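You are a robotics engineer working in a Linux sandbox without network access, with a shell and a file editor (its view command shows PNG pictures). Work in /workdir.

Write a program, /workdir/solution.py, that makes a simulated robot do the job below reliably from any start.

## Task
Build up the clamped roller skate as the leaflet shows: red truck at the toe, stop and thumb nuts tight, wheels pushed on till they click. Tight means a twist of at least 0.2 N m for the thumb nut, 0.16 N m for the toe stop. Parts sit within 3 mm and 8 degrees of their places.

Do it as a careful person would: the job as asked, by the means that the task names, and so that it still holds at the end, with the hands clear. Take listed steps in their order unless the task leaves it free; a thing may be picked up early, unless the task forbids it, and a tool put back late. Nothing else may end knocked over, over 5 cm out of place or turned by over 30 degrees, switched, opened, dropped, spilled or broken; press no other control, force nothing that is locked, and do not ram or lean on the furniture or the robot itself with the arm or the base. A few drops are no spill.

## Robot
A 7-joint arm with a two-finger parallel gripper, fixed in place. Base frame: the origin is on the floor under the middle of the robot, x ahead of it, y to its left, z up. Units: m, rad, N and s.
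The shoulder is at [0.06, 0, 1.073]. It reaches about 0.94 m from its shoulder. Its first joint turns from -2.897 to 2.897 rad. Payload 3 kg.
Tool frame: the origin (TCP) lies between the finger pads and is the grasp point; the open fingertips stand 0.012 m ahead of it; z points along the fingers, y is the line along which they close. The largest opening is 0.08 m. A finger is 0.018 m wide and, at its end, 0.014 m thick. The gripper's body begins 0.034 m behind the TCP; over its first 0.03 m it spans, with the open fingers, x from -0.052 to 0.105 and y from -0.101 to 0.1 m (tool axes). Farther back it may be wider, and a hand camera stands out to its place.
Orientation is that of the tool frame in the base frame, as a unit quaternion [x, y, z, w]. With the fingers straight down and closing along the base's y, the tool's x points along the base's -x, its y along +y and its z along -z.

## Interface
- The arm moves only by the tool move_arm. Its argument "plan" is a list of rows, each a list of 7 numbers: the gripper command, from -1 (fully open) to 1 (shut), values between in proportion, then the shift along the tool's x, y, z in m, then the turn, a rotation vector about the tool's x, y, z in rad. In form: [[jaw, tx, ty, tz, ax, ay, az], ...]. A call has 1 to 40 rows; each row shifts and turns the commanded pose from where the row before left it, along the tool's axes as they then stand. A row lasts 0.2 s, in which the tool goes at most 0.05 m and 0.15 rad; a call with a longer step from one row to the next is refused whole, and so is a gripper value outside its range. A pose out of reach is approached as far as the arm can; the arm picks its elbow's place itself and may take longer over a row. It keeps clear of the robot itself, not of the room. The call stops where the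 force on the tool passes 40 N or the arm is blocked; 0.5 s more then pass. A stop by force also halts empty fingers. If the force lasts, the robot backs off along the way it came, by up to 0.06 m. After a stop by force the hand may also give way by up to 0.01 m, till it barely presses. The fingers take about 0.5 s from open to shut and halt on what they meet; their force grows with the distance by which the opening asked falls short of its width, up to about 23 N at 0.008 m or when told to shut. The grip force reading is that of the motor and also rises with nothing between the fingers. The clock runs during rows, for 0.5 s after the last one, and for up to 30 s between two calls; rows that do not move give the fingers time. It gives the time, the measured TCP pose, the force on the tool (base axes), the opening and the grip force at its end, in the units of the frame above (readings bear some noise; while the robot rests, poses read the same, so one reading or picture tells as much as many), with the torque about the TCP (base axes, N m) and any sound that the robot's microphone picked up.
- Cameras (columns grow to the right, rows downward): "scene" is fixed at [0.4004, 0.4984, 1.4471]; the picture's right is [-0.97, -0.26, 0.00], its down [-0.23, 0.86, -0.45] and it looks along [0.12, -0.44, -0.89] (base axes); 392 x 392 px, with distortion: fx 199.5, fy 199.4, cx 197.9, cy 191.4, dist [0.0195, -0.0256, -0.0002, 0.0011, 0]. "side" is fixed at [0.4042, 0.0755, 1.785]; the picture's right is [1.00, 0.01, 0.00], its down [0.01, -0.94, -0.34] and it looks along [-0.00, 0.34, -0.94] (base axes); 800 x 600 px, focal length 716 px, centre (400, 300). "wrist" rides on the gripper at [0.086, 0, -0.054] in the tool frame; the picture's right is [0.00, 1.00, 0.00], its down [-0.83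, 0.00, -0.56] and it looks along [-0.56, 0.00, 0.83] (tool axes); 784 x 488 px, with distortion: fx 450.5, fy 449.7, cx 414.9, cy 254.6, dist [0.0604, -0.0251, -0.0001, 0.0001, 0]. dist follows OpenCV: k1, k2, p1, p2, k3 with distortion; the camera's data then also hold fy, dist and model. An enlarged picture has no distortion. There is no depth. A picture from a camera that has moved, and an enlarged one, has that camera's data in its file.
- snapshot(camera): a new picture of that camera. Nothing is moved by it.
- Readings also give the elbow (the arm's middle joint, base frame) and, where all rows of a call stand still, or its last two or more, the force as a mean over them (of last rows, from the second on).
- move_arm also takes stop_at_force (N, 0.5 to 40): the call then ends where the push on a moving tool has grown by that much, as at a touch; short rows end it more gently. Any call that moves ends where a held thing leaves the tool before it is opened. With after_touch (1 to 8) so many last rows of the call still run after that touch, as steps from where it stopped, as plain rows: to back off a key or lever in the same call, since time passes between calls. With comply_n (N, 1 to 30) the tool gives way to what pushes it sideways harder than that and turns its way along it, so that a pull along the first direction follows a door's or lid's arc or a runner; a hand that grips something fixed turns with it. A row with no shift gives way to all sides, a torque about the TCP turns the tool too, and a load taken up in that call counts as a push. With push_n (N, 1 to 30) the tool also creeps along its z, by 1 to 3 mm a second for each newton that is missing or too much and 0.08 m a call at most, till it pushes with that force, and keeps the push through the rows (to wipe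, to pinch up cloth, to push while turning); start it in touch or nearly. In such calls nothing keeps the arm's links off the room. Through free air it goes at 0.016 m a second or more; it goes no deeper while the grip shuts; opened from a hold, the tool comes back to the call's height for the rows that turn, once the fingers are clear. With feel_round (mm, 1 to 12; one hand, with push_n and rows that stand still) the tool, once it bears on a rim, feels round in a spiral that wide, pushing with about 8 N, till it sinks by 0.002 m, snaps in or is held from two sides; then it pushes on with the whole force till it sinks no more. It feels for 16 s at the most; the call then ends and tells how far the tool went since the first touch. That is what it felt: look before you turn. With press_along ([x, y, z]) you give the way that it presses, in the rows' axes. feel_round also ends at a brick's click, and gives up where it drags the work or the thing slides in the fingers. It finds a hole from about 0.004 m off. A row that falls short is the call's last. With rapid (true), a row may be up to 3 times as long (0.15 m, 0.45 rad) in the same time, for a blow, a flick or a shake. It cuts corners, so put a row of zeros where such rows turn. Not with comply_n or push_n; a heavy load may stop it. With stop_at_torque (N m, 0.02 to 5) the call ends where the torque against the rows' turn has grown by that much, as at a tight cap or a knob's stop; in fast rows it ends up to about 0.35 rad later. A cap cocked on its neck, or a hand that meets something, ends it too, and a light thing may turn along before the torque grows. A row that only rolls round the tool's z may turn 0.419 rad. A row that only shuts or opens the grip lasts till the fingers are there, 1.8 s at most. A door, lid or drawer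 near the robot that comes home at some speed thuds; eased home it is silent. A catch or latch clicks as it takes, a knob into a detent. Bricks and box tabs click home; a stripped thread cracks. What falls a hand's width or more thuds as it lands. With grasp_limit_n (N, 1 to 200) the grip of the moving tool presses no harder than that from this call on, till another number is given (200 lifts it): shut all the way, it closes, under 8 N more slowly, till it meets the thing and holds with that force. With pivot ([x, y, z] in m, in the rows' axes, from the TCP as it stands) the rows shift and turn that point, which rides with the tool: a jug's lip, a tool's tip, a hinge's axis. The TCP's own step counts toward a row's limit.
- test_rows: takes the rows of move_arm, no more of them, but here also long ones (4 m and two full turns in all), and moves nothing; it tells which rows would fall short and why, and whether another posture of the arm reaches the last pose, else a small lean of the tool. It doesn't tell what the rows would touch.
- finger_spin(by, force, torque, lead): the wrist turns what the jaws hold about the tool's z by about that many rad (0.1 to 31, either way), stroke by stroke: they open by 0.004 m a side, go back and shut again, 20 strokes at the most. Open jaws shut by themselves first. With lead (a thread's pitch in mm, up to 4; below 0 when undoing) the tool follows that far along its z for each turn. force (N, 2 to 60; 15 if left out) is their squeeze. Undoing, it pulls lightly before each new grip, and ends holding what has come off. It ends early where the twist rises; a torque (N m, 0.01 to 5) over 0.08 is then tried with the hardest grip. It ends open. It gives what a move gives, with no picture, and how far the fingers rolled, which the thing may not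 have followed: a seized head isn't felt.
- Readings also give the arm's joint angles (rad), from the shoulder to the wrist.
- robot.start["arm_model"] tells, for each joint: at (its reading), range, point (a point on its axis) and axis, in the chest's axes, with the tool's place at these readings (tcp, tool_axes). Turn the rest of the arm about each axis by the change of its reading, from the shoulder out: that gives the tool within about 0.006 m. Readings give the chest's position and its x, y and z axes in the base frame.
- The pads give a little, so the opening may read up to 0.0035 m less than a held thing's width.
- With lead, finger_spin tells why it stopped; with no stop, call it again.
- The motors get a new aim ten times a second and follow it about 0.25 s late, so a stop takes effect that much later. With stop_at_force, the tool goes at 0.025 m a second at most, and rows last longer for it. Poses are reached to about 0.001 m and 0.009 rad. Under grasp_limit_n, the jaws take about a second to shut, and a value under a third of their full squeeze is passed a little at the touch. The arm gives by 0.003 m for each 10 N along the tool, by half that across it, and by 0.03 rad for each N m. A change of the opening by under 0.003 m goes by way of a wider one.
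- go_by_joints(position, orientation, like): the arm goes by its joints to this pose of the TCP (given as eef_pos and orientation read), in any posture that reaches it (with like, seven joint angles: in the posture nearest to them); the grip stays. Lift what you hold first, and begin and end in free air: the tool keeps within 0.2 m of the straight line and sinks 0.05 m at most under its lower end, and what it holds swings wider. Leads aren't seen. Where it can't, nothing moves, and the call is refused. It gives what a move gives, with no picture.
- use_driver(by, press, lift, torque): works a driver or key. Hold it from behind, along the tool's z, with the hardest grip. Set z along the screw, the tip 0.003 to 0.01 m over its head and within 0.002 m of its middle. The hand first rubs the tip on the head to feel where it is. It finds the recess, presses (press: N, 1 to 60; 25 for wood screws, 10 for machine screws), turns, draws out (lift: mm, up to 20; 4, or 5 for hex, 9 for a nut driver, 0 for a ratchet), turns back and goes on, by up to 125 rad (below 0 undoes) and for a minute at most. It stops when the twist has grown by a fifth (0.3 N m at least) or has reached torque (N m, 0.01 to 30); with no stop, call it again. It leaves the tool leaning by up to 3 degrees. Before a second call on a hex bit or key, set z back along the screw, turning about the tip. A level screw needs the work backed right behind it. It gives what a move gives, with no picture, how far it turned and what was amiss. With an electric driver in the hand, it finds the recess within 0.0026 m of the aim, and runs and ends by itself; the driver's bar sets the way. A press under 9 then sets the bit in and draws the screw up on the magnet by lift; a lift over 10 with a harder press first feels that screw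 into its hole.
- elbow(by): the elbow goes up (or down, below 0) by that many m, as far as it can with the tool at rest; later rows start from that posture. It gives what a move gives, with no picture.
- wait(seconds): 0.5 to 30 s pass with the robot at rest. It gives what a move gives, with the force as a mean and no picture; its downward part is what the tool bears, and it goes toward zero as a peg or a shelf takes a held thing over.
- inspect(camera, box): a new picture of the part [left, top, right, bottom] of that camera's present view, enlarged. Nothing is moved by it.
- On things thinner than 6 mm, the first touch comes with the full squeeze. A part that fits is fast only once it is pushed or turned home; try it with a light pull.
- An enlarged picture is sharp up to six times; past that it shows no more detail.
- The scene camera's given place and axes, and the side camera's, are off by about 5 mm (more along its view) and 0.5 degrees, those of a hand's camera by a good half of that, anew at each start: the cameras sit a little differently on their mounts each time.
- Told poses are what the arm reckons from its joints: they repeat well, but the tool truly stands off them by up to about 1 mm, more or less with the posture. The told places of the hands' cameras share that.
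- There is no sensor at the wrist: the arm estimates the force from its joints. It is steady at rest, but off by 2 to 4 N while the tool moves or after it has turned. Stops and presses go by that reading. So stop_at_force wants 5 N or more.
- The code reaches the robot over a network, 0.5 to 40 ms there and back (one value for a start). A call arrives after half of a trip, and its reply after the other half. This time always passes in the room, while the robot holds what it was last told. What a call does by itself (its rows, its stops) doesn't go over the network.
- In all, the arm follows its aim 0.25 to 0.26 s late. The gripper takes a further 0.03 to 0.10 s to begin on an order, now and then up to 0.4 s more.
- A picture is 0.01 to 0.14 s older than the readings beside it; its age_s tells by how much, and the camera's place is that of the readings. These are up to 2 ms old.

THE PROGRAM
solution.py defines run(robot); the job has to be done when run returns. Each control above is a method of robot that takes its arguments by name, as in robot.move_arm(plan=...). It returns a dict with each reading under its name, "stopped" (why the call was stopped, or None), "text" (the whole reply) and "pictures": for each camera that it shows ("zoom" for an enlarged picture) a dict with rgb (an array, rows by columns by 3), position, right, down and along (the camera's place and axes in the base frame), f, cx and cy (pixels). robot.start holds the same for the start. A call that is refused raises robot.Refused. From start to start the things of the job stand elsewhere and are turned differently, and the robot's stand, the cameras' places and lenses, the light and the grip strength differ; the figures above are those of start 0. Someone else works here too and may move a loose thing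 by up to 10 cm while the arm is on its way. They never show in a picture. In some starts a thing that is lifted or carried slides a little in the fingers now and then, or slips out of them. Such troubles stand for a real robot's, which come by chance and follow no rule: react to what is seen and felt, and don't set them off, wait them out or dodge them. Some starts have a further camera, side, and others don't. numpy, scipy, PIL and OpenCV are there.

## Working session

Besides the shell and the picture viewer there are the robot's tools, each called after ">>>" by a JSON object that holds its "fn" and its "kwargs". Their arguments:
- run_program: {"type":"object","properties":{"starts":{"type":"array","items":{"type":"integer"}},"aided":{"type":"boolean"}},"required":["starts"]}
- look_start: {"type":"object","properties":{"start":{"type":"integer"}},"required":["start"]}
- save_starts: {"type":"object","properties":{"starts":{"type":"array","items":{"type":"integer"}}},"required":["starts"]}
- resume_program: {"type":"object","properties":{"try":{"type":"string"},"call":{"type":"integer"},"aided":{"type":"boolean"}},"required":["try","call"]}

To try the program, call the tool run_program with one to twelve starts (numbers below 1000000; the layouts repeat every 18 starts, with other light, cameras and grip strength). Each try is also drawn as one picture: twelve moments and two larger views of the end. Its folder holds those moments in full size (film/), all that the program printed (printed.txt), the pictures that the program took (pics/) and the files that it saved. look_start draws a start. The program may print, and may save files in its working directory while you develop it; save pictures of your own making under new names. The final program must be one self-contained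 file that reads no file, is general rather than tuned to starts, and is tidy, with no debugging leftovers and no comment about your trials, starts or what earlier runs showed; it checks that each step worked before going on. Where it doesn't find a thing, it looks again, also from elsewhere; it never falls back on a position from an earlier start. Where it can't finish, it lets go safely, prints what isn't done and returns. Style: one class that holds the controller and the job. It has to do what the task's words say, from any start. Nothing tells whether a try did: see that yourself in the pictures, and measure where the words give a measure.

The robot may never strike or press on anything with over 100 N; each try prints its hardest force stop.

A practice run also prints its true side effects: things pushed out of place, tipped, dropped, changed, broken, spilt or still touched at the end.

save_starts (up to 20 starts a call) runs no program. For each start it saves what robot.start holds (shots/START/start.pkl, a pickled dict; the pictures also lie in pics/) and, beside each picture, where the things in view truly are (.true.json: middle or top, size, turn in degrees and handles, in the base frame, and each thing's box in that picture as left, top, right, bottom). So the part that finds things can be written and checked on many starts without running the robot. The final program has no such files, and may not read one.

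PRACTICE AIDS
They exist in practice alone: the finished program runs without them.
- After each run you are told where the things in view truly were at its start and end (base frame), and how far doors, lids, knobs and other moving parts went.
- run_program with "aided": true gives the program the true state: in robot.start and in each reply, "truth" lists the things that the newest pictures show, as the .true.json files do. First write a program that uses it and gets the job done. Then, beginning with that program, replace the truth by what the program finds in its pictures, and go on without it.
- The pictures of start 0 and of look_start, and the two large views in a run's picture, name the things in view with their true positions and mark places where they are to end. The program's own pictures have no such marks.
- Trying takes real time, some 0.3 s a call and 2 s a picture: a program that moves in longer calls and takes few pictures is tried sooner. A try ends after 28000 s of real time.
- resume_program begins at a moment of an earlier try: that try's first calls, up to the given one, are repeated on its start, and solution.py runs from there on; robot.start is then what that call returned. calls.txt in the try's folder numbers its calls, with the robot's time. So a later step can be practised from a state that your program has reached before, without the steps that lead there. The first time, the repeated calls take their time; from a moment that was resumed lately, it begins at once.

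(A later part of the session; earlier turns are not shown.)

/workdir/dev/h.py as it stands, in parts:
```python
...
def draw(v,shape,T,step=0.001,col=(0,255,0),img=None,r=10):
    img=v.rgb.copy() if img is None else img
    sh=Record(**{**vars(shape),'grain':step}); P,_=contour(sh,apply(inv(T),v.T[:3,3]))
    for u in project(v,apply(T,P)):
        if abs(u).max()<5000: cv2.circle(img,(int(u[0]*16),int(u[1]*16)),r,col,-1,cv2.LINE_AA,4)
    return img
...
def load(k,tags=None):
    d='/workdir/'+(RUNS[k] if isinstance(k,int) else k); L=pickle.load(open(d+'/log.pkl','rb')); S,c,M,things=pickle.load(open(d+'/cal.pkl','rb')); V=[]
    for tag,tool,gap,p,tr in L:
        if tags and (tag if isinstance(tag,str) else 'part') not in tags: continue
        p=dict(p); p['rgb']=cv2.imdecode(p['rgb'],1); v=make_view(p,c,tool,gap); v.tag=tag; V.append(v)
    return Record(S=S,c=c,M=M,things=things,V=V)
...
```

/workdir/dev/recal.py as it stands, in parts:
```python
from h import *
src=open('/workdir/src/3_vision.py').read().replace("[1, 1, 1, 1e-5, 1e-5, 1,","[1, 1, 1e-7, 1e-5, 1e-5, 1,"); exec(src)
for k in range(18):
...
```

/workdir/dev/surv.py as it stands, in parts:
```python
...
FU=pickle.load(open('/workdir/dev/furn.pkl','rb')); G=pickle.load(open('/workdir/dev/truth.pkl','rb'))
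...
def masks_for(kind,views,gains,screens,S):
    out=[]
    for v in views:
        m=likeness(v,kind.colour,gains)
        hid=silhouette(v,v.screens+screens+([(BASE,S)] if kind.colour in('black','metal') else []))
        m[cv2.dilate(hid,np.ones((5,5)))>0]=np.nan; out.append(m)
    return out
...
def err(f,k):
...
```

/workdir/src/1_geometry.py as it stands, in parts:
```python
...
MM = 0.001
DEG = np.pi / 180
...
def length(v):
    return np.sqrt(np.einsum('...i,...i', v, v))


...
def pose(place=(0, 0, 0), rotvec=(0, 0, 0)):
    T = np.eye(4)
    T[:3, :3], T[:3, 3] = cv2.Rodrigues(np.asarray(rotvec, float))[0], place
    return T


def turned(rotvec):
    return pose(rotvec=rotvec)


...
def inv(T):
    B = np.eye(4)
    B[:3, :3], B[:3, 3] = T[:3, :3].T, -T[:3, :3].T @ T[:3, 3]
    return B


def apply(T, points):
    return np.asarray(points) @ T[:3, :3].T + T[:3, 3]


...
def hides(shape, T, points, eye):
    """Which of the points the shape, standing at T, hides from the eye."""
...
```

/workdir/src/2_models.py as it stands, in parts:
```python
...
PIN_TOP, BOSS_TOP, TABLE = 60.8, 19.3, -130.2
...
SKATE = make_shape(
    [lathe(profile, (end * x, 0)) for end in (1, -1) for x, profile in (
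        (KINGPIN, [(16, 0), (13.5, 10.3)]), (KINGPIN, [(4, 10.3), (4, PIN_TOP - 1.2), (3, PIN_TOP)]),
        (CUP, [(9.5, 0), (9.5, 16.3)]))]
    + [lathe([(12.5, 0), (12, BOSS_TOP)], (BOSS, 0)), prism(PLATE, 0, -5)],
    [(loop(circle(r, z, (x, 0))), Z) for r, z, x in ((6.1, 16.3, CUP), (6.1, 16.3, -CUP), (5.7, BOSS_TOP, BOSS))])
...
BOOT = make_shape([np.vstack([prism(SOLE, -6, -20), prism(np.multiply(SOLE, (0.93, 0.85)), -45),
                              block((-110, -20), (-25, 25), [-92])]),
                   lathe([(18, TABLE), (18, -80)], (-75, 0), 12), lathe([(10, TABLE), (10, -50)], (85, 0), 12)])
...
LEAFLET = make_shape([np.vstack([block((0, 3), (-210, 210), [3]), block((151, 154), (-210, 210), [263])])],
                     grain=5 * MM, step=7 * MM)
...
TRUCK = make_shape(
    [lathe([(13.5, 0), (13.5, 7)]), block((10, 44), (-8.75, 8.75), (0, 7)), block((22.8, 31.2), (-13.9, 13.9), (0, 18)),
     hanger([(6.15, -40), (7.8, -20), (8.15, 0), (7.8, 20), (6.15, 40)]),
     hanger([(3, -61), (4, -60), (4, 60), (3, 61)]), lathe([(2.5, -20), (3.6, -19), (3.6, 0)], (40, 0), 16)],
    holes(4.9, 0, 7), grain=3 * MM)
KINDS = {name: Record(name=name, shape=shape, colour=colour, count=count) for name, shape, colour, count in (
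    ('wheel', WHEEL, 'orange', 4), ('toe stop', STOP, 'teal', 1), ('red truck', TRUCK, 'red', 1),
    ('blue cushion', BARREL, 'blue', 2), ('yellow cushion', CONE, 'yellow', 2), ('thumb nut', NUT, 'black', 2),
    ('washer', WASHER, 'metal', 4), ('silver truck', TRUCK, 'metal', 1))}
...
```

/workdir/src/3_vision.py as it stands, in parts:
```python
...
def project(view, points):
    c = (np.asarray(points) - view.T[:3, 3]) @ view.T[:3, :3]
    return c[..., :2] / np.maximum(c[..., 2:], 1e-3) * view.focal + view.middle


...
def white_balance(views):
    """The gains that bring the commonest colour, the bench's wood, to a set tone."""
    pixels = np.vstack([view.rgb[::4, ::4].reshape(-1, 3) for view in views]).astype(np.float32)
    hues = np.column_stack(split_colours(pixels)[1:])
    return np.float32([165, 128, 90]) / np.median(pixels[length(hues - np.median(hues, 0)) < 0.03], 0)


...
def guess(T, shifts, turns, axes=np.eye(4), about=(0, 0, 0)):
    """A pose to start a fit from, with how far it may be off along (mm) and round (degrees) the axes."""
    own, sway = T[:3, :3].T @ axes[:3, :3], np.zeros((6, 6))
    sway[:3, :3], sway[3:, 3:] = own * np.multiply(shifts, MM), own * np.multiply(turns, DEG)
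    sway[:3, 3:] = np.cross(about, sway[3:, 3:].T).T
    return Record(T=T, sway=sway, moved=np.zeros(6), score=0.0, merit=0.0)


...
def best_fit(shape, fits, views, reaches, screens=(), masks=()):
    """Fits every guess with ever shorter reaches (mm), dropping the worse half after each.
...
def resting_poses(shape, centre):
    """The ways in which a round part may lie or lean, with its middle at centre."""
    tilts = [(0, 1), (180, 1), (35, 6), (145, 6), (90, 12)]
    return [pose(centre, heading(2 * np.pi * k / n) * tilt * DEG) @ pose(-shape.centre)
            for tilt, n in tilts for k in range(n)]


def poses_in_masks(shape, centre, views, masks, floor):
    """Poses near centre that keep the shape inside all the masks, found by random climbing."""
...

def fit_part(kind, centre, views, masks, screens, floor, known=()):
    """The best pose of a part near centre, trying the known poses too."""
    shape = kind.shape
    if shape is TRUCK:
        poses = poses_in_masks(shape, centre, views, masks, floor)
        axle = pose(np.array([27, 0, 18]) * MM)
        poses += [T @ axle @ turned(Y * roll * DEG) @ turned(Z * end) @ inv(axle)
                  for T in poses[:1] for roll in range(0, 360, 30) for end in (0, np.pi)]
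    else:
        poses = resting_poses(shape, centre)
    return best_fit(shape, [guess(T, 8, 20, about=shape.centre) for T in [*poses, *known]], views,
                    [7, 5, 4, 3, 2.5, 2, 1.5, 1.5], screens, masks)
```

```bash
cd /workdir; cat dev/h.py; cat dev/gather2.py; cat dev/furn.py; cat dev/surv.py; cat dev/par.sh; cat dev/slog.py
```

```text
import os; os.environ['OMP_NUM_THREADS']='1'; os.environ['OPENBLAS_NUM_THREADS']='1'
import sys,pickle,glob,time; sys.path.insert(0,'/workdir/dev')
from mont import mont
for f in sorted(glob.glob('/workdir/src/[1-9]*.py')): exec(compile(open(f).read(),f,'exec'))
cv2.setNumThreads(1); np.set_printoptions(suppress=True,linewidth=200,precision=3)
def draw(v,shape,T,step=0.001,col=(0,255,0),img=None,r=10):
    img=v.rgb.copy() if img is None else img
    sh=Record(**{**vars(shape),'grain':step}); P,_=contour(sh,apply(inv(T),v.T[:3,3]))
    for u in project(v,apply(T,P)):
        if abs(u).max()<5000: cv2.circle(img,(int(u[0]*16),int(u[1]*16)),r,col,-1,cv2.LINE_AA,4)
    return img
RUNS=['runs/010_start0']+[f'runs/011_start{1800+k}' for k in range(1,10)]+[f'runs/012_start{1800+k}' for k in range(10,18)]
def load(k,tags=None):
    d='/workdir/'+(RUNS[k] if isinstance(k,int) else k); L=pickle.load(open(d+'/log.pkl','rb')); S,c,M,things=pickle.load(open(d+'/cal.pkl','rb')); V=[]
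    for tag,tool,gap,p,tr in L:
        if tags and (tag if isinstance(tag,str) else 'part') not in tags: continue
        p=dict(p); p['rgb']=cv2.imdecode(p['rgb'],1); v=make_view(p,c,tool,gap); v.tag=tag; V.append(v)
    return Record(S=S,c=c,M=M,things=things,V=V)
def ortho(V,F,xs,ys,cell):
    g=np.stack(np.meshgrid(np.arange(*xs,cell),np.arange(*ys,cell)[::-1],[0.]),-1)[:,:,0]*MM; P=apply(F,g); out=[]
    for v in V:
        uv=project(v,P); im=sample(v.rgb,uv).astype(np.float32); im[~inside(v,uv)|(uv[...,1]>385)&(abs(uv[...,0]-415)>170)]=np.nan; out.append(im)
    return out
def get_arm(n=0):
    st=pickle.load(open(f'/workdir/shots/{n}/start.pkl','rb')); m=st['arm_model']
    return Record(chest=frame(st['chest position'],st['chest axes'][2],st['chest axes'][0]),axes=np.array(m['axis']),points=np.array(m['point']),at=np.array(m['at']),limits=np.array(m['range']),tool=frame(m['tcp'],m['tool_axes'][2],m['tool_axes'][0]))
import pickle
OUT=np.vstack([loop(prism(PLATE,0)),loop(prism(SOLE,0))])
class Job:
    def __init__(self, robot):
        self.robot=robot; m=robot.start['arm_model']; st=robot.start
        self.arm=Record(chest=frame(st['chest position'],st['chest axes'][2],st['chest axes'][0]),axes=np.array(m['axis']),points=np.array(m['point']),at=np.array(m['at']),limits=np.array(m['range']),tool=frame(m['tcp'],m['tool_axes'][2],m['tool_axes'][0]))
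        self.note(st); self.aim=self.tool; self.log=[]; self.correction=np.eye(4); self.things=[]
    def note(self,r):
        self.last=r; self.tool=pose(r['eef_pos'],Rotation.from_quat(r['orientation']).as_rotvec())
    def hop(self,T):
        q=posture_for(self.arm,T)
        if q is None: return False
        try: self.note(self.robot.go_by_joints(position=T[:3,3].tolist(),orientation=Rotation.from_matrix(T[:3,:3]).as_quat().tolist(),like=q.tolist()))
        except self.robot.Refused as e: print('refused',e); return False
        return True
    def look(self,tag,points=None):
        if points is None: r=self.robot.snapshot(camera='wrist')
        else:
            self.plain.T=self.tool@self.mount@self.correction; uv=project(self.plain,points); lo=np.maximum(uv.min(0)-6,0); hi=np.minimum(uv.max(0)+6,self.plain.size)
            if (hi-lo).min()<20: return
            r=self.robot.inspect(camera='wrist',box=[int(x) for x in (*lo,*hi)])
        p=r['pictures']['wrist' if points is None else 'zoom']; v=make_view(p,self.correction,self.tool,.08)
        if points is None: self.plain=make_view(p,self.correction,self.tool,.08); self.mount=inv(self.tool)@v.told
        p=dict(p); p['rgb']=cv2.imencode('.jpg',p['rgb'],[cv2.IMWRITE_JPEG_QUALITY,96,cv2.IMWRITE_JPEG_SAMPLING_FACTOR,cv2.IMWRITE_JPEG_SAMPLING_FACTOR_444])[1]
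        self.log.append((tag,self.tool,.08,p,r.get('truth')))
        tr=r.get('truth') or []
        for t in (tr['things'] if isinstance(tr,dict) else tr):
            if 'centre' in t and not any(length(np.subtract(t['centre'],u['centre']))<.005 for u in self.things): self.things.append(t)
        v.tag=tag; return v
    def run(self):
        for yaw in (0.45,-0.4,1.3):
            self.hop(hand_down(heading(yaw)*.42+Z*1.15,yaw)); v=self.look('sweep')
            self.correction=pose(shift_by_pads(v)); v.T=v.told@self.correction
            hits=search_flat([v],OUT,pose(heading(yaw)*.62+Z*.868),.33,np.arange(0,360,3)*DEG,3*MM)
            f=best_fit(SKATE,[guess(h[1]@pose(Z*z*MM),5,(.01,.01,3)) for h in hits[:2] for z in (-4,1,6)],[v],[6,4,3,2])
            print([round(float(h[0]),2) for h in hits[:3]],round(f.score,2))
            if f.score>.4: break
        S=f.T; yaw=np.arctan2(S[1,0],S[0,0]); C=[]
        def aimed(p,yaw,steep,d):
            T=hand_down([0,0,0],yaw)@turned(Y*(34.24-steep)*DEG); cam=T@self.mount
            T[:3,3]=p-cam[:3,3]-d*apply(cam@pose(-cam[:3,3]@cam[:3,:3]),unit([0,-.12,1])); return T
        for a,steep,d in ((0,34,.3),(90,34,.22),(90,55,.28),(0,-5,.3),(-90,0,.22),(-90,40,.22)):
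            T=aimed(apply(S,[0,0,.02]),yaw+a*DEG,steep,d)
            if not self.hop(T): print('no',a,steep); continue
            C.append(self.look('skate',apply(S,SKATE.corners)))
            if len(C)==1:
                for k in (0,2): C.append(self.look('pad',apply(self.tool,PAD_LINES[k:k+2].reshape(-1,3)[:,None]+block((-2,2),(-3,3),(-3,3))).reshape(-1,3)))
        hits=search_flat([v for v in C if v.tag=='skate'],OUT,S,.03,np.arange(-8,8.1,1)*DEG,1.5*MM)
        f=best_fit(SKATE,[guess(hits[0][1]@pose(Z*z*MM),5,(.01,.01,3)) for z in (-6,-2,2)],C,[4,3,2])
        S,c=calibrate(C,f.T,self.correction); self.correction=c
        print('skate',S[:3,3].round(4),np.degrees(np.arctan2(S[1,0],S[0,0])).round(2),(c[:3,3]*1000).round(2),(rotvec_of(c)*1000).round(1),round(best_fit(SKATE,[guess(S,.01,.01)],C,[1]).score,2))
        self.hop(hand_down(apply(S,[0,0,.2]),yaw))
        self.hop(hand_down(apply(S,[-.1,.3,.2]),yaw-90*DEG))
        if self.hop(aimed(apply(S,[0,0,-.06]),yaw-90*DEG,72,.36)): self.look('boot',apply(S,block((-150,150),(-60,60),(-130,20))))
        self.hop(hand_down(apply(S,[-.1,.3,.2]),yaw-90*DEG))
        self.hop(hand_down(apply(S,[-.2,0,.2]),yaw))
        if self.hop(aimed(apply(S,[0,0,-.06]),yaw,62,.42)): self.look('boot',apply(S,block((-150,150),(-70,70),(-130,20)))); self.look('leaflet')
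        for y,a in ((-.1,0),(-.25,60),(.25,-60)):
            if self.hop(hand_down(apply(S,[0.05,y,.3]),yaw+a*DEG)@turned(-Y*.2)): self.look('leaflet')
        for tag,p,r in (('stop',[-.042,-.325,-.11],.035),('wheel',[-.111,-.212,-.094],.04)):
            for a,steep in ((0,15),(-90,40),(90,40),(30,40)):
                if self.hop(aimed(apply(S,p),yaw+a*DEG,steep,.33)): self.look(tag,apply(S,p)+np.vstack([np.eye(3),-np.eye(3)])*r*1.5)
        pickle.dump(self.log,open('log.pkl','wb')); pickle.dump((S,c,self.mount,self.things),open('cal.pkl','wb'))
def run(robot): Job(robot).run()
from h import *
def furniture(V,S):
    out=[]; scr=[(BOOT,S),(SKATE,S)]
    for side in (1,-1):
        hits=search_flat(V,BOARD_OUTLINE,S@pose(np.array([0,side*205,TABLE+8])*MM),.08,np.arange(-30,31,1.5)*DEG,2.5*MM)
        out.append(best_fit(BOARD,[guess(T,(5,5,.3),(.01,.01,2)) for T in hits[:3]],V,[5,3,2,2],scr))
    foot=np.array([[(0,-210,0),(0,210,0)]])*MM
    hits=search_flat(V,foot,S@pose(np.array([230,0,TABLE+3])*MM),.1,np.arange(-20,21,1.)*DEG,2.5*MM)
    gs=[guess(T@pose([0,y*MM,-3*MM]),(5,20,.5),(.01,.01,2)) for T in hits[:3] for y in range(-60,61,20)]
    out.append(best_fit(LEAFLET,gs,V,[15,10,6,4,3,2],scr))
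    return out
if __name__=='__main__':
    F={}
    for k in range(18):
        D=load(k,['survey']); t=time.time(); o=furniture(D.V,D.S); F[k]=[f.T for f in o]
        print(k,[((apply(inv(D.S),f.T[:3,3])*1000).round().tolist(),round(rotvec_of(inv(D.S)@f.T)[2]/DEG),round(float(f.score),2)) for f in o],round(time.time()-t,1))
    pickle.dump(F,open('dev/furn.pkl','wb'))
from h import *
FU=pickle.load(open('/workdir/dev/furn.pkl','rb')); G=pickle.load(open('/workdir/dev/truth.pkl','rb'))
NAME={'washer':'washer','blue':'blue cushion','yellow':'yellow cushion','nut':'thumb nut','red':'red truck','silver':'silver truck','wheel':'wheel'}
def masks_for(kind,views,gains,screens,S):
    out=[]
    for v in views:
        m=likeness(v,kind.colour,gains)
        hid=silhouette(v,v.screens+screens+([(BASE,S)] if kind.colour in('black','metal') else []))
        m[cv2.dilate(hid,np.ones((5,5)))>0]=np.nan; out.append(m)
    return out
def homes(kind,boards):
    mm=lambda *a:np.array(a)*MM
    if kind.shape is WASHER: return [B@pose(mm(25,y,10)) for B,side in zip(boards,(-1,1)) for y in (0,55*side)]
    if kind.shape is WHEEL: return [B@frame(mm(-121,y+15*side,28),-side*Y) for B,side in zip(boards,(-1,1)) for y in (-40,40)]
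    if kind.shape is TRUCK: return [B@pose(mm(85,0,20)) for B in boards]
    return []
def survey(V,S,fixed,boards,log=None):
    gains=white_balance(V); found=[]; floor=S[2,3]+TABLE*MM
    for kind in KINDS.values():
        scr=fixed+[(p.kind.shape,p.T) for p in found]
        masks=masks_for(kind,V,gains,scr,S); sh=kind.shape
        lift={WHEEL.radius:34,STOP.radius:22,TRUCK.radius:26,WASHER.radius:8}.get(sh.radius,12)
        spots=spots_of(V,masks,S@pose(Z*(TABLE+lift)*MM),min(sh.radius,32*MM)); fits=[]
        def attempt(c,T=None):
            if any(length(apply(f.T,sh.centre)-c)<.6*sh.radius and f.score>.45 for f in fits): return
            use=[i for i,v in enumerate(V) if inside(v,project(v,c)) and np.isfinite(sample(masks[i],project(v,c)[None,None]))[0,0]]
            use=sorted(use,key=lambda i:length(V[i].T[:3,3]-c))[:4]
            if len(use)<2: return
            W,M=[V[i] for i in use],[masks[i] for i in use]
            f=fit_part(kind,c,W,M,scr,floor) if T is None else best_fit(sh,[guess(T,1.5,2)],W,[3,2,1.5],scr,M)
            f.kind=kind; f.n=len(use); f.rank=f.merit/(len(use)+1); f.home=T is not None
            if f.colour>.25: fits.append(f)
        for T in homes(kind,boards): attempt(apply(T,sh.centre),T)
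        for val,c in spots[:kind.count+3]:
            if val>.25*spots[0][0]: attempt(c)
        fits.sort(key=lambda f:-f.rank); mine=[]
        for f in fits:
            f.dup=not all(length(apply(f.T,sh.centre)-apply(g.T,sh.centre))>sh.radius for g in mine)
            f.taken=len(mine)<kind.count and not f.dup
            if f.taken: mine.append(f)
        found+=mine
        if log is not None: log+=fits
    return found
def err(f,k):
    sh=f.kind.shape; best=None
    for kd,T,sc,t in G[k]:
        if NAME[kd]!=f.kind.name: continue
        d=length(apply(T,sh.centre)-apply(f.T,sh.centre))*1000
        a=length(rotvec_of(inv(T)@f.T)) if sh is TRUCK else angle(T[:3,2],f.T[:3,2])
        if sh is WASHER or sh is BARREL: a=min(a,np.pi-a)
        if best is None or d<best[0]: best=(d,a/DEG)
    return best or (-1,-1)
if __name__=='__main__':
  for k in eval(sys.argv[1]):
    D=load(k,['survey']); t=time.time(); log=[]
    fixed=[(BOOT,D.S),(SKATE,D.S),(LEAFLET,FU[k][2])]
    R=[(f.kind.name,f.T) for f in survey(D.V,D.S,fixed,FU[k][:2],log)]; s=f'{k} {time.time()-t:.0f}s n={len(R)}'
    for f in log:
        d,a=err(f,k)
        if f.taken and (d>4 or a>15): s+=f" | {f.kind.name[:6]} n{f.n} s{f.score:.2f} c{f.colour:.2f} e{d:.0f}/{a:.0f}"
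    print(s,flush=True); pickle.dump(R,open(f'/workdir/dev/surv{k}.pkl','wb')); pickle.dump([(f.kind.name,f.taken,f.dup,f.rank,f.score,f.colour,*err(f,k)) for f in log],open(f'/tmp/slog{k}.pkl','wb'))
#!/bin/bash
(timeout 560 python3 $1 "range(0,18,2)" > /tmp/a.txt 2>&1 & timeout 560 python3 $1 "range(1,18,2)" > /tmp/b.txt 2>&1; wait); cat /tmp/a.txt /tmp/b.txt
import pickle,numpy as np
L=[x for k in range(18) for x in pickle.load(open(f'/tmp/slog{k}.pkl','rb'))]
for n in dict.fromkeys(x[0] for x in L):
    t=np.array([x[3:6] for x in L if x[0]==n and x[1] and x[6]<25]); f=np.array([x[3:6] for x in L if x[0]==n and not x[2] and (x[6]>25 or (x[6]<0 and not x[1]))]+[(0,0,0)])
    print(n,'true min',t.min(0).round(2),'med',np.median(t,0).round(2),'false max',f.max(0).round(2))
```

```bash
cd /workdir; cat dev/lib1.py; ls runs; ls runs/008_start0 | head -30; cat runs/008_start0/calls.txt | cut -c1-200 | head -40
```

```text
import pickle,time
def down(yaw,pitch=0.0,roll=0.0):
    c,s=np.cos(yaw),np.sin(yaw)
    return np.array([[-c,-s,0],[-s,c,0],[0,0,-1.]])@turn([0,pitch,0])@turn([roll,0,0])
class Arm:
    def __init__(s,robot):
        s.r=robot; s.jaw=-1; s.log=[]; s.take(robot.start)
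        m=robot.start.get('arm_model') or pickle.load(open('/workdir/shots/0/start.pkl','rb'))['arm_model']; s.m={k:np.array(v) for k,v in m.items()}
        s.base=np.array([0,0,1.073])
    def take(s,r):
        s.last=r; s.T=pose(r['eef_pos'],Rotation.from_quat(r['orientation']).as_matrix()); return r
    def fk(s,q):
        m=s.m; T=np.eye(4); A=[];P=[]
        for i in range(7):
            A.append(T[:3,:3]@m['axis'][i]); P.append(apply(T,m['point'][i]))
            R=turn(m['axis'][i]*(q[i]-m['at'][i])); T=T@pose(m['point'][i]-R@m['point'][i],R)
        T=T@pose(m['tcp'],m['tool_axes'].T); J=np.r_[np.cross(A,T[:3,3]-np.array(P)).T,np.array(A).T]; T[:3,3]+=s.base
        return T,J
    def ik(s,T):
        a=np.arctan2(T[1,3],T[0,3]-.06); yaw=np.arctan2(-T[1,0],-T[0,0]); q7=(a-yaw+3.65+.28)%(2*np.pi)-3.65-.28
        q=np.array([a,.3,0,1.9,0,1,q7]); W=np.array([1,1,.05,1,1,1,1])
        for i in range(60):
            F,J=s.fk(q); e=np.r_[T[:3,3]-F[:3,3],rotvec(T[:3,:3]@F[:3,:3].T)]
            q=np.clip(q+np.clip(W*(J.T@np.linalg.solve((J*W)@J.T+1e-4*np.eye(6),e)),-.3,.3),*s.m['range'].T)
        return q,np.abs(e).max()
    def hop(s,T):
        q,e=s.ik(T); t=s.last['time_s']
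        r=s.take(s.r.go_by_joints(position=T[:3,3].tolist(),orientation=Rotation.from_matrix(T[:3,:3]).as_quat().tolist(),like=q.tolist()))
        print('hop',round(e,4),np.round(np.array(r['joint angles'])-q,2),s.err(T),round(r['time_s']-t,1),r['stopped']); return r
    def err(s,T): return np.r_[(s.T[:3,3]-T[:3,3])*1000,rotvec(inv(T)@s.T)*1000].round(1)
    def go(s,T,step=.04,tag=None,**k):
        rv=rotvec(inv(s.T)@T); d=T[:3,3]-s.T[:3,3]
        n=int(max(1,np.ceil(np.linalg.norm(d)/step),np.ceil(np.linalg.norm(rv)/.12)))
        rows=[[float(x) for x in [s.jaw,*((s.T[:3,:3]@turn(rv*i/n)).T@d/n),*(rv/n)]] for i in range(n)]
        r=s.take(s.r.move_arm(plan=rows,**k))
        if tag: print(tag,s.err(T),r['contact_force'],r['finger_gap'],r['stopped'],s.extra(r))
        return r
    def extra(s,r): return [l for l in r['text'].split('\n') if l.split(':')[0] not in ('time_s','eef_pos','orientation','contact_force','moment','finger_gap','grip_force','joint angles','elbow','chest position','chest axes',"joints allow a turn about the tool's z of")]
    def grip(s,w,**k):
        s.jaw=1-w/0.04; r=s.take(s.r.move_arm(plan=[[s.jaw,0,0,0,0,0,0]],**k)); print('grip',w,r['finger_gap'],r['grip_force'],r['contact_force'],s.extra(r))
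    def snap(s,tag='',cam='wrist'):
        r=s.r.snapshot(camera=cam); pic=r['pictures'][cam]; s.log.append((tag,s.T,None,pic,r.get('truth'))); s.save(); return pic
    def zoom(s,box,tag='',cam='wrist'):
        r=s.r.inspect(camera=cam,box=[int(b) for b in box]); pic=r['pictures']['zoom']; s.log.append((tag,s.T,None,pic,r.get('truth'))); s.save(); return pic
    def save(s): pickle.dump(s.log,open('log.pkl','wb'))
    def up(s,z=1.0): T=s.T.copy(); T[2,3]=z; s.go(T)
    def over(s,T,z=1.0): T=T.copy(); T[2,3]=z; s.hop(T)
002_start2
003_start2
004_start0
006_start2
007_start0
008_start0
009_start0
009_start1
009_start2
010_start0
011_start1801
011_start1802
011_start1803
011_start1804
011_start1805
011_start1806
011_start1807
011_start1808
011_start1809
012_start1810
012_start1811
012_start1812
012_start1813
012_start1814
012_start1815
012_start1816
012_start1817
013_start0
calls.txt
film
film.png
log.pkl
pics
printed.txt
solution.py
1 2.1 s go_by_joints
2 2.9 s move_arm
3 2.9 s inspect
4 3.0 s inspect
5 4.0 s move_arm
6 4.0 s inspect
7 4.1 s inspect
8 5.0 s move_arm
9 5.1 s inspect
10 5.2 s inspect
11 7.5 s go_by_joints
12 8.4 s move_arm
13 10.2 s move_arm
14 11.9 s move_arm
15 12.9 s move_arm
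16 14.7 s move_arm
17 16.1 s go_by_joints
18 17.0 s move_arm
19 17.7 s move_arm
20 17.8 s inspect
21 20.3 s move_arm
22 21.2 s move_arm
23 22.4 s move_arm
24 25.4 s go_by_joints
25 26.3 s move_arm
26 27.8 s move_arm
27 28.8 s move_arm
28 29.7 s move_arm
29 31.1 s move_arm
30 34.0 s go_by_joints
31 35.0 s move_arm
32 35.8 s move_arm
33 35.8 s inspect
34 37.0 s move_arm
35 38.0 s move_arm
36 38.9 s move_arm
37 42.0 s go_by_joints
38 42.9 s move_arm
39 44.5 s move_arm
40 46.3 s move_arm
```

View /workdir/start0/pics/000_side.png

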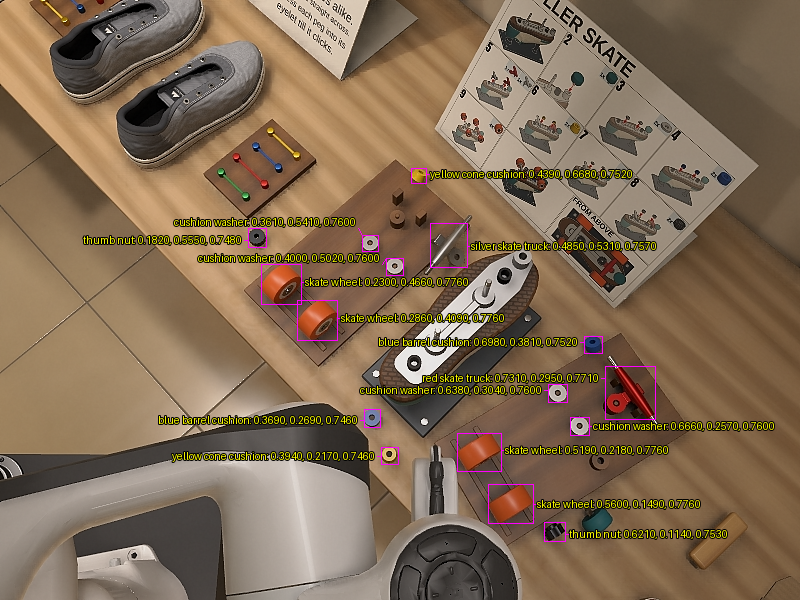

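```bash
cd /workdir; cat > dev/zfit.py <<'E'
from surv import *
KN={'cushion washer':'washer','blue barrel cushion':'blue cushion','yellow cone cushion':'yellow cushion','thumb nut':'thumb nut','red skate truck':'red truck','silver skate truck':'silver truck','skate wheel':'wheel'}
if __name__=='__main__':
  for k in eval(sys.argv[1]):
    D=load(k,['survey','part']); gains=white_balance([v for v in D.V if v.tag=='survey']); out=[]
    fixed=[(BOOT,D.S),(SKATE,D.S),(LEAFLET,FU[k][2])]; tags={}
    for v in D.V:
        if v.tag!='survey': tags.setdefault(str(v.tag),[]).append(v)
    t0=time.time()
    for W in tags.values():
        name,c=W[0].tag; kind=KINDS[KN[name]]; c=np.array(c)+np.random.normal(0,.002,3)
        M=masks_for(kind,W,gains,fixed,D.S); t=time.time()
        f=fit_part(kind,c,W,M,fixed,D.S[2,3]+TABLE*MM); f.kind=kind
        out.append((k,kind.name,len(W),f.score,f.colour,*err(f,k),time.time()-t,f.T,str(W[0].tag)))
    pickle.dump(out,open(f'/tmp/z{k}.pkl','wb')); print(k,len(out),round(time.time()-t0),flush=True)
E
bash dev/par.sh dev/zfit.py | tr '\n' ';'; cat > dev/zlog.py <<'E'
import pickle,numpy as np
L=[x for k in range(18) for x in pickle.load(open(f'/tmp/z{k}.pkl','rb'))]
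for n in dict.fromkeys(x[1] for x in L):
    t=np.array([x[3:8] for x in L if x[1]==n]); print(n,len(t),'min',t.min(0).round(2),'med',np.median(t,0).round(2))
    print('   ',[(x[0],x[2],round(float(x[3]),2),round(float(x[5]),1),int(x[6])) for x in L if x[1]==n and (x[5]>1.5 or x[6]>6)])
E
python3 dev/zlog.py
```

```text
0 10 7;2 10 6;4 10 5;6 10 5;8 10 5;10 10 6;12 10 5;14 10 5;16 10 5;1 10 7;3 10 6;5 10 5;7 10 5;9 10 6;11 10 6;13 10 5;15 10 6;17 10 5;washer 18 min [0.38 0.57 0.03 0.09 0.28] med [0.76 0.81 0.05 0.45 0.3 ]
    [(1, 2, 0.38, 1.8, 32), (6, 2, 0.45, 1.6, 12)]
blue cushion 36 min [0.5  0.72 0.02 0.06 0.27] med [0.81 0.84 0.07 0.36 0.31]
    [(1, 2, 0.5, 1.1, 10), (6, 2, 0.5, 1.2, 9), (7, 2, 0.53, 5.9, 23), (14, 2, 0.68, 13.7, 22)]
silver truck 18 min [0.17 0.66 0.06 0.04 1.07] med [0.53 0.82 0.43 3.17 1.22]
    [(2, 2, 0.26, 7.6, 13), (3, 2, 0.17, 6.0, 40), (4, 2, 0.48, 2.4, 24), (5, 2, 0.37, 2.0, 10), (6, 2, 0.36, 2.3, 7), (9, 2, 0.29, 1.1, 6)]
yellow cushion 36 min [0.24 0.5  0.01 0.   0.24] med [0.88 0.91 0.04 0.15 0.3 ]
    [(3, 2, 0.39, 10.4, 2), (5, 2, 0.3, 4.1, 40), (8, 2, 0.29, 7.9, 155), (9, 2, 0.53, 0.7, 6), (13, 2, 0.44, 3.1, 163), (15, 2, 0.63, 9.1, 40), (17, 2, 0.24, 4.7, 74)]
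red truck 18 min [0.21 0.75 0.01 0.08 1.1 ] med [0.49 0.81 0.41 2.42 1.2 ]
    [(2, 2, 0.32, 2.9, 28), (4, 2, 0.21, 2.8, 119), (6, 2, 0.23, 7.8, 43), (7, 2, 0.26, 6.2, 46), (14, 2, 0.28, 3.0, 16), (15, 2, 0.32, 3.7, 123), (16, 2, 0.23, 0.9, 42), (17, 2, 0.29, 8.3, 33)]
thumb nut 36 min [0.4  0.77 0.08 0.1  0.33] med [0.65 0.85 0.25 0.82 0.35]
    [(1, 2, 0.4, 2.1, 12), (7, 2, 0.42, 1.6, 11), (15, 2, 0.69, 4.1, 1)]
wheel 18 min [0.65 0.71 0.04 0.   0.37] med [0.72 0.85 0.13 0.17 0.43]
    [(0, 2, 0.69, 1.2, 169), (1, 2, 0.66, 0.4, 179), (6, 2, 0.73, 1.4, 9), (9, 2, 0.7, 1.1, 169), (16, 2, 0.7, 2.2, 171)]
```

```bash
cd /workdir; cat dev/mont.py; cat > dev/zshow.py <<'E'
from zfit import *
L=[x for k in range(18) for x in pickle.load(open(f'/tmp/z{k}.pkl','rb'))]
sel=[x for x in L if eval(sys.argv[1])]; ims=[]
for x in sel:
    D=load(x[0],['part']); W=[v for v in D.V if str(v.tag)==x[9]]; sh=KINDS[x[1]].shape
    for v in W:
        im=draw(v,sh,x[8],r=24); u=project(v,apply(x[8],sh.centre)).astype(int); r=int(1.35*sh.radius*v.focal[0]/length(v.T[:3,3]-x[8][:3,3]))
        im=cv2.getRectSubPix(im,(2*r,2*r),(float(u[0]),float(u[1]))); im=cv2.resize(im,(240,240),interpolation=cv2.INTER_AREA)
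        cv2.putText(im,f'{x[0]} {x[3]:.2f} e{x[5]:.0f}/{x[6]:.0f}',(3,14),0,.5,(255,255,0),1); ims.append(im)
while len(ims)%6: ims.append(ims[0]*0)
cv2.imwrite('/tmp/m.png',np.vstack([np.hstack(ims[i:i+6]) for i in range(0,len(ims),6)])[...,::-1])
E
python3 dev/zshow.py "'truck' not in x[1] and (x[5]>1.5 or x[6]>8)"
```

```text
import sys,pickle,numpy as np
from PIL import Image, ImageDraw
def mont(ims,out,cols=2,scale=1.0,labels=None):
    ims=[Image.fromarray(i) if isinstance(i,np.ndarray) else (Image.open(i) if isinstance(i,str) else i) for i in ims]
    if scale!=1: ims=[i.resize((int(i.width*scale),int(i.height*scale)),Image.LANCZOS) for i in ims]
    w=max(i.width for i in ims);h=max(i.height for i in ims)
    W=Image.new('RGB',(w*cols,h*((len(ims)+cols-1)//cols)))
    for j,i in enumerate(ims):
        W.paste(i,((j%cols)*w,(j//cols)*h))
        if labels: ImageDraw.Draw(W).text(((j%cols)*w+3,(j//cols)*h+3),str(labels[j]),fill=(0,255,0))
    W.save(out)
if __name__=='__main__':
    L=pickle.load(open(sys.argv[1]+'/log.pkl','rb'))
    idx=[int(x) for x in sys.argv[2].split(',')]
    mont([L[i][3]['rgb'] for i in idx],'/workdir/pics/a.png',int(sys.argv[3]) if len(sys.argv)>3 else 2,float(sys.argv[4]) if len(sys.argv)>4 else 1,idx)
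```

View /tmp/m.png

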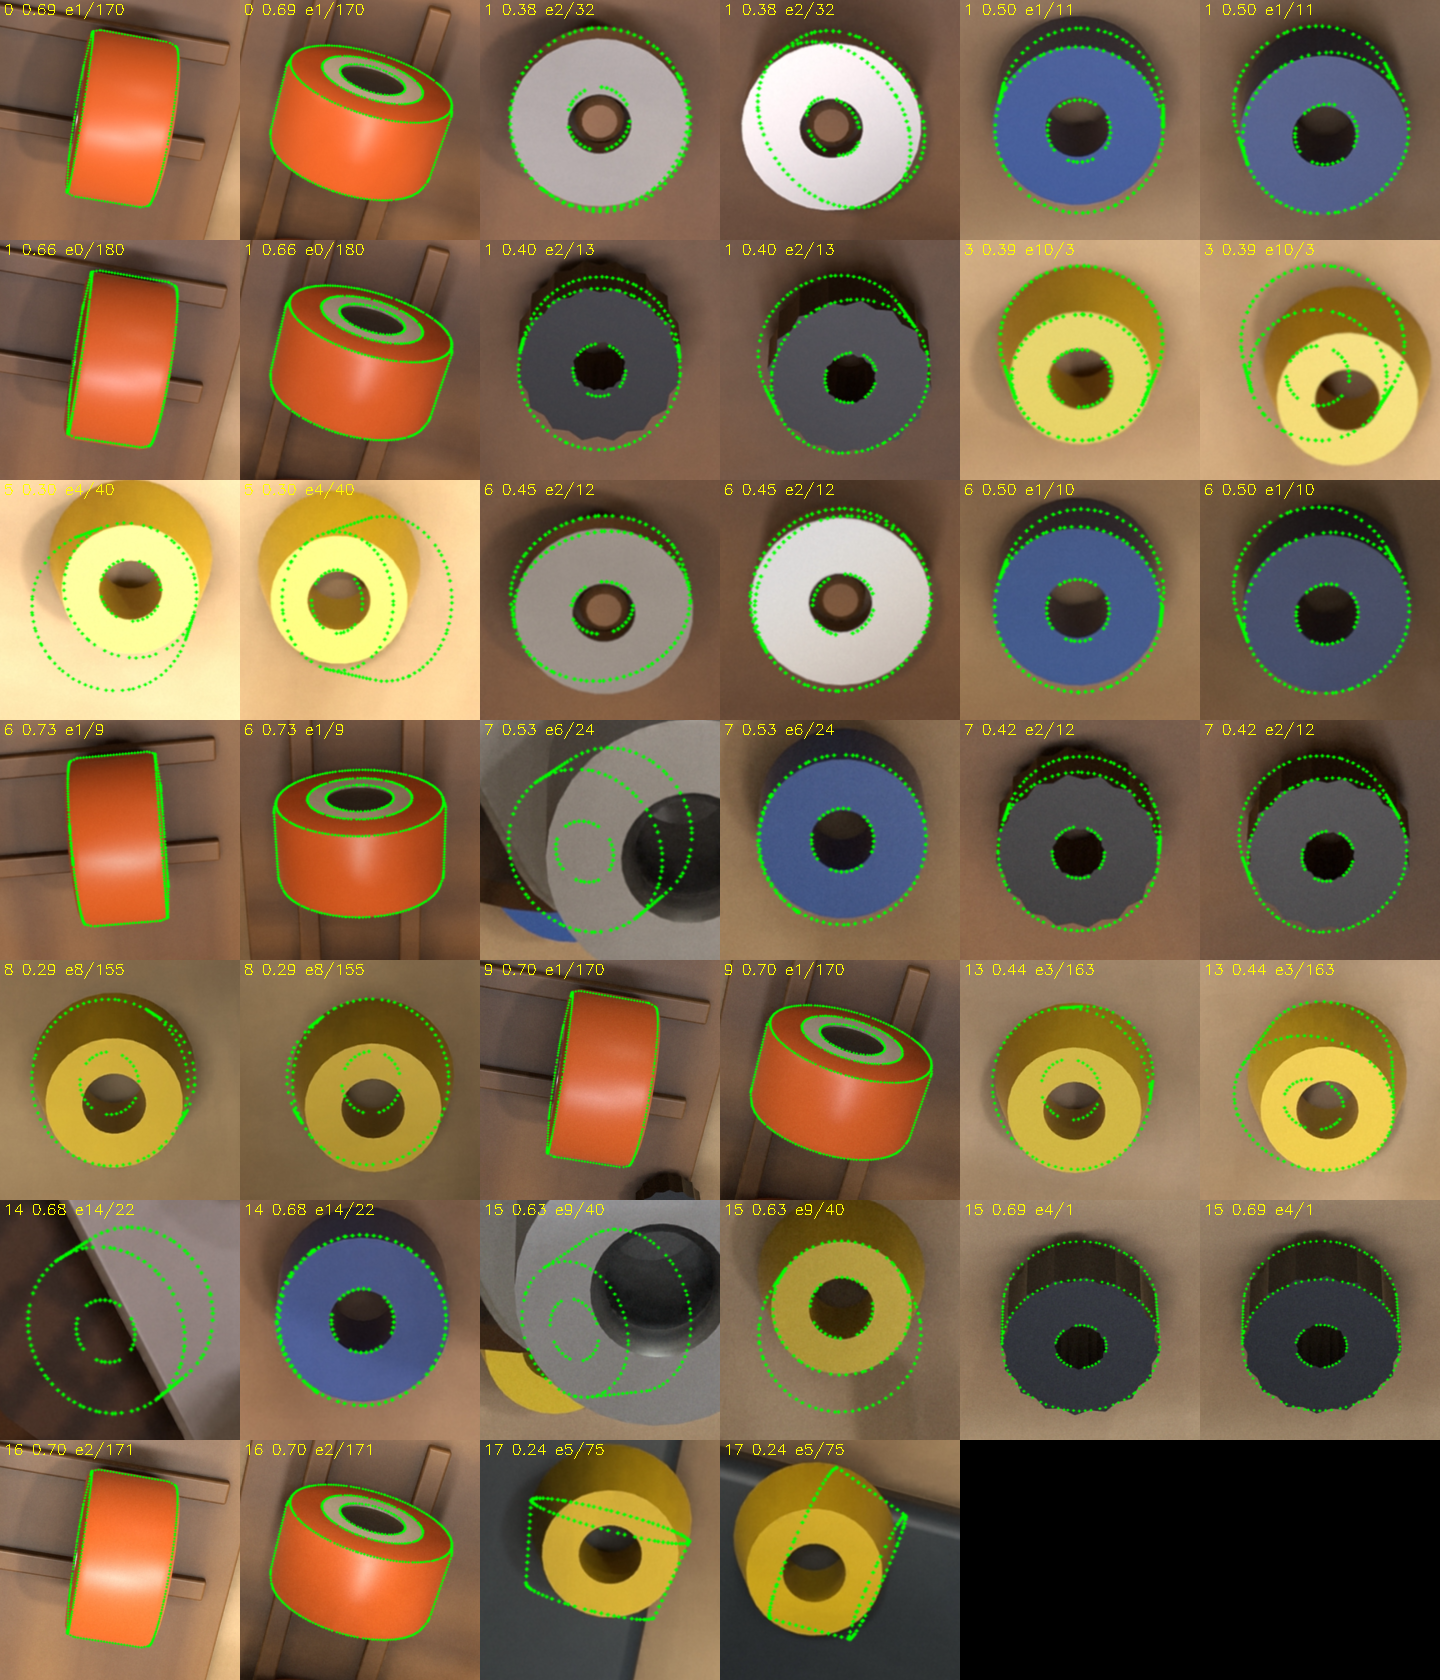

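```bash
cd /workdir; python3 - <<'E'
import re
s=open('src/3_vision.py').read()
i=s.index('def fit_part(')
s=s[:i]+'''def polish(shape, fit, views, screens, masks, rounds):
    """Fits again from poses jolted off the best one, for as long as that helps."""
    dice = np.random.default_rng(0)
    for _ in range(rounds):
        jolts = dice.normal(0, 1, (11, 6)) * np.repeat([1.5 * MM, 2.5 * MM / min(shape.radius, 15 * MM)], 3)
        poses = [fit.T @ pose(shape.centre + j[:3], j[3:]) @ pose(-shape.centre) for j in [np.zeros(6), *jolts]]
        before, fit = fit, best_fit(shape, [guess(T, 3, 15, about=shape.centre) for T in poses], views,
                                    [3, 2, 2, 1.5, 1.2, 1.2], screens, masks)
        if fit.score > 0.6 and fit.score < before.score + 0.02:
            break
    return fit


def fit_part(kind, centre, views, masks, screens, floor, known=()):
    """The best pose of a part near centre, trying the known poses too."""
    shape = kind.shape
    if shape is TRUCK:
        poses = poses_in_masks(shape, centre, views, masks, floor)
        axle = pose(np.array([27, 0, 18]) * MM)
        poses += [T @ axle @ turned(Y * roll * DEG) @ turned(Z * end) @ inv(axle)
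                  for T in poses[:1] for roll in range(0, 360, 30) for end in (0, np.pi)]
    else:
        poses = resting_poses(shape, centre)
    return best_fit(shape, [guess(T, 8, 20, about=shape.centre) for T in [*poses, *known]], views,
                    [7, 5, 4, 3, 2.5, 2, 1.5, 1.5], screens, masks)
'''
open('src/3_vision.py','w').write(s)
s=open('dev/zfit.py').read()
s=s.replace("f=fit_part(kind,c,W,M,fixed,D.S[2,3]+TABLE*MM);","f=polish(kind.shape,fit_part(kind,c,W,M,fixed,D.S[2,3]+TABLE*MM),W,fixed,M,4);")
s=s.replace("        M=masks_for","        if any(hides(BOOT,D.S,c[None],v.T[:3,3])[0] for v in W): continue\n        M=masks_for")
open('dev/zfit.py','w').write(s)
E
bash dev/par.sh dev/zfit.py | tr '\n' ';'; echo; python3 dev/zlog.py; python3 dev/zshow.py "'wheel' not in x[1] and (x[5]>1.5 or x[6]>8)"
```

```text
0 10 10;2 10 8;4 10 8;6 10 10;8 10 8;10 10 9;12 10 8;14 9 8;16 9 8;1 10 10;3 10 9;5 10 9;7 9 8;9 10 10;11 10 9;13 10 7;15 9 9;17 10 9;
washer 18 min [0.57 0.57 0.01 0.17 0.38] med [0.77 0.81 0.05 0.46 0.44]
    []
blue cushion 34 min [0.51 0.7  0.02 0.08 0.37] med [0.8  0.84 0.06 0.3  0.41]
    []
silver truck 18 min [0.16 0.66 0.02 0.01 1.35] med [0.56 0.82 0.14 0.83 2.12]
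    [(3, 2, 0.16, 12.8, 47), (4, 2, 0.45, 2.4, 24), (5, 2, 0.61, 0.2, 6), (11, 2, 0.36, 0.5, 10)]
yellow cushion 34 min [0.36 0.79 0.   0.01 0.37] med [0.84 0.91 0.05 0.16 0.41]
    [(2, 2, 0.52, 10.0, 161), (6, 2, 0.37, 3.4, 159), (7, 2, 0.49, 10.4, 160), (11, 2, 0.38, 3.9, 159), (12, 2, 0.36, 3.3, 161), (17, 2, 0.51, 10.1, 160)]
red truck 18 min [0.2  0.76 0.06 0.03 1.31] med [0.52 0.8  0.22 0.42 2.12]
    [(0, 2, 0.41, 8.0, 24), (4, 2, 0.2, 7.9, 124), (8, 2, 0.31, 2.1, 12), (15, 2, 0.28, 2.8, 139), (16, 2, 0.24, 5.6, 125)]
thumb nut 36 min [0.29 0.77 0.05 0.04 0.44] med [0.6  0.85 0.21 0.78 0.78]
    [(6, 2, 0.29, 1.5, 63), (7, 2, 0.42, 4.3, 0), (15, 2, 0.63, 2.3, 0), (16, 2, 0.36, 1.0, 8)]
wheel 18 min [0.63 0.71 0.01 0.03 0.51] med [0.7  0.85 0.23 0.16 0.56]
    [(0, 2, 0.67, 1.1, 169), (1, 2, 0.64, 0.4, 179), (6, 2, 0.73, 1.4, 9), (9, 2, 0.66, 1.1, 170), (16, 2, 0.66, 2.2, 171)]
```

```bash
cd /workdir; python3 dev/zshow.py "'truck' in x[1] and (x[5]>1.5 or x[6]>5 or x[3]<.4)"
```

```text
(no output)
```

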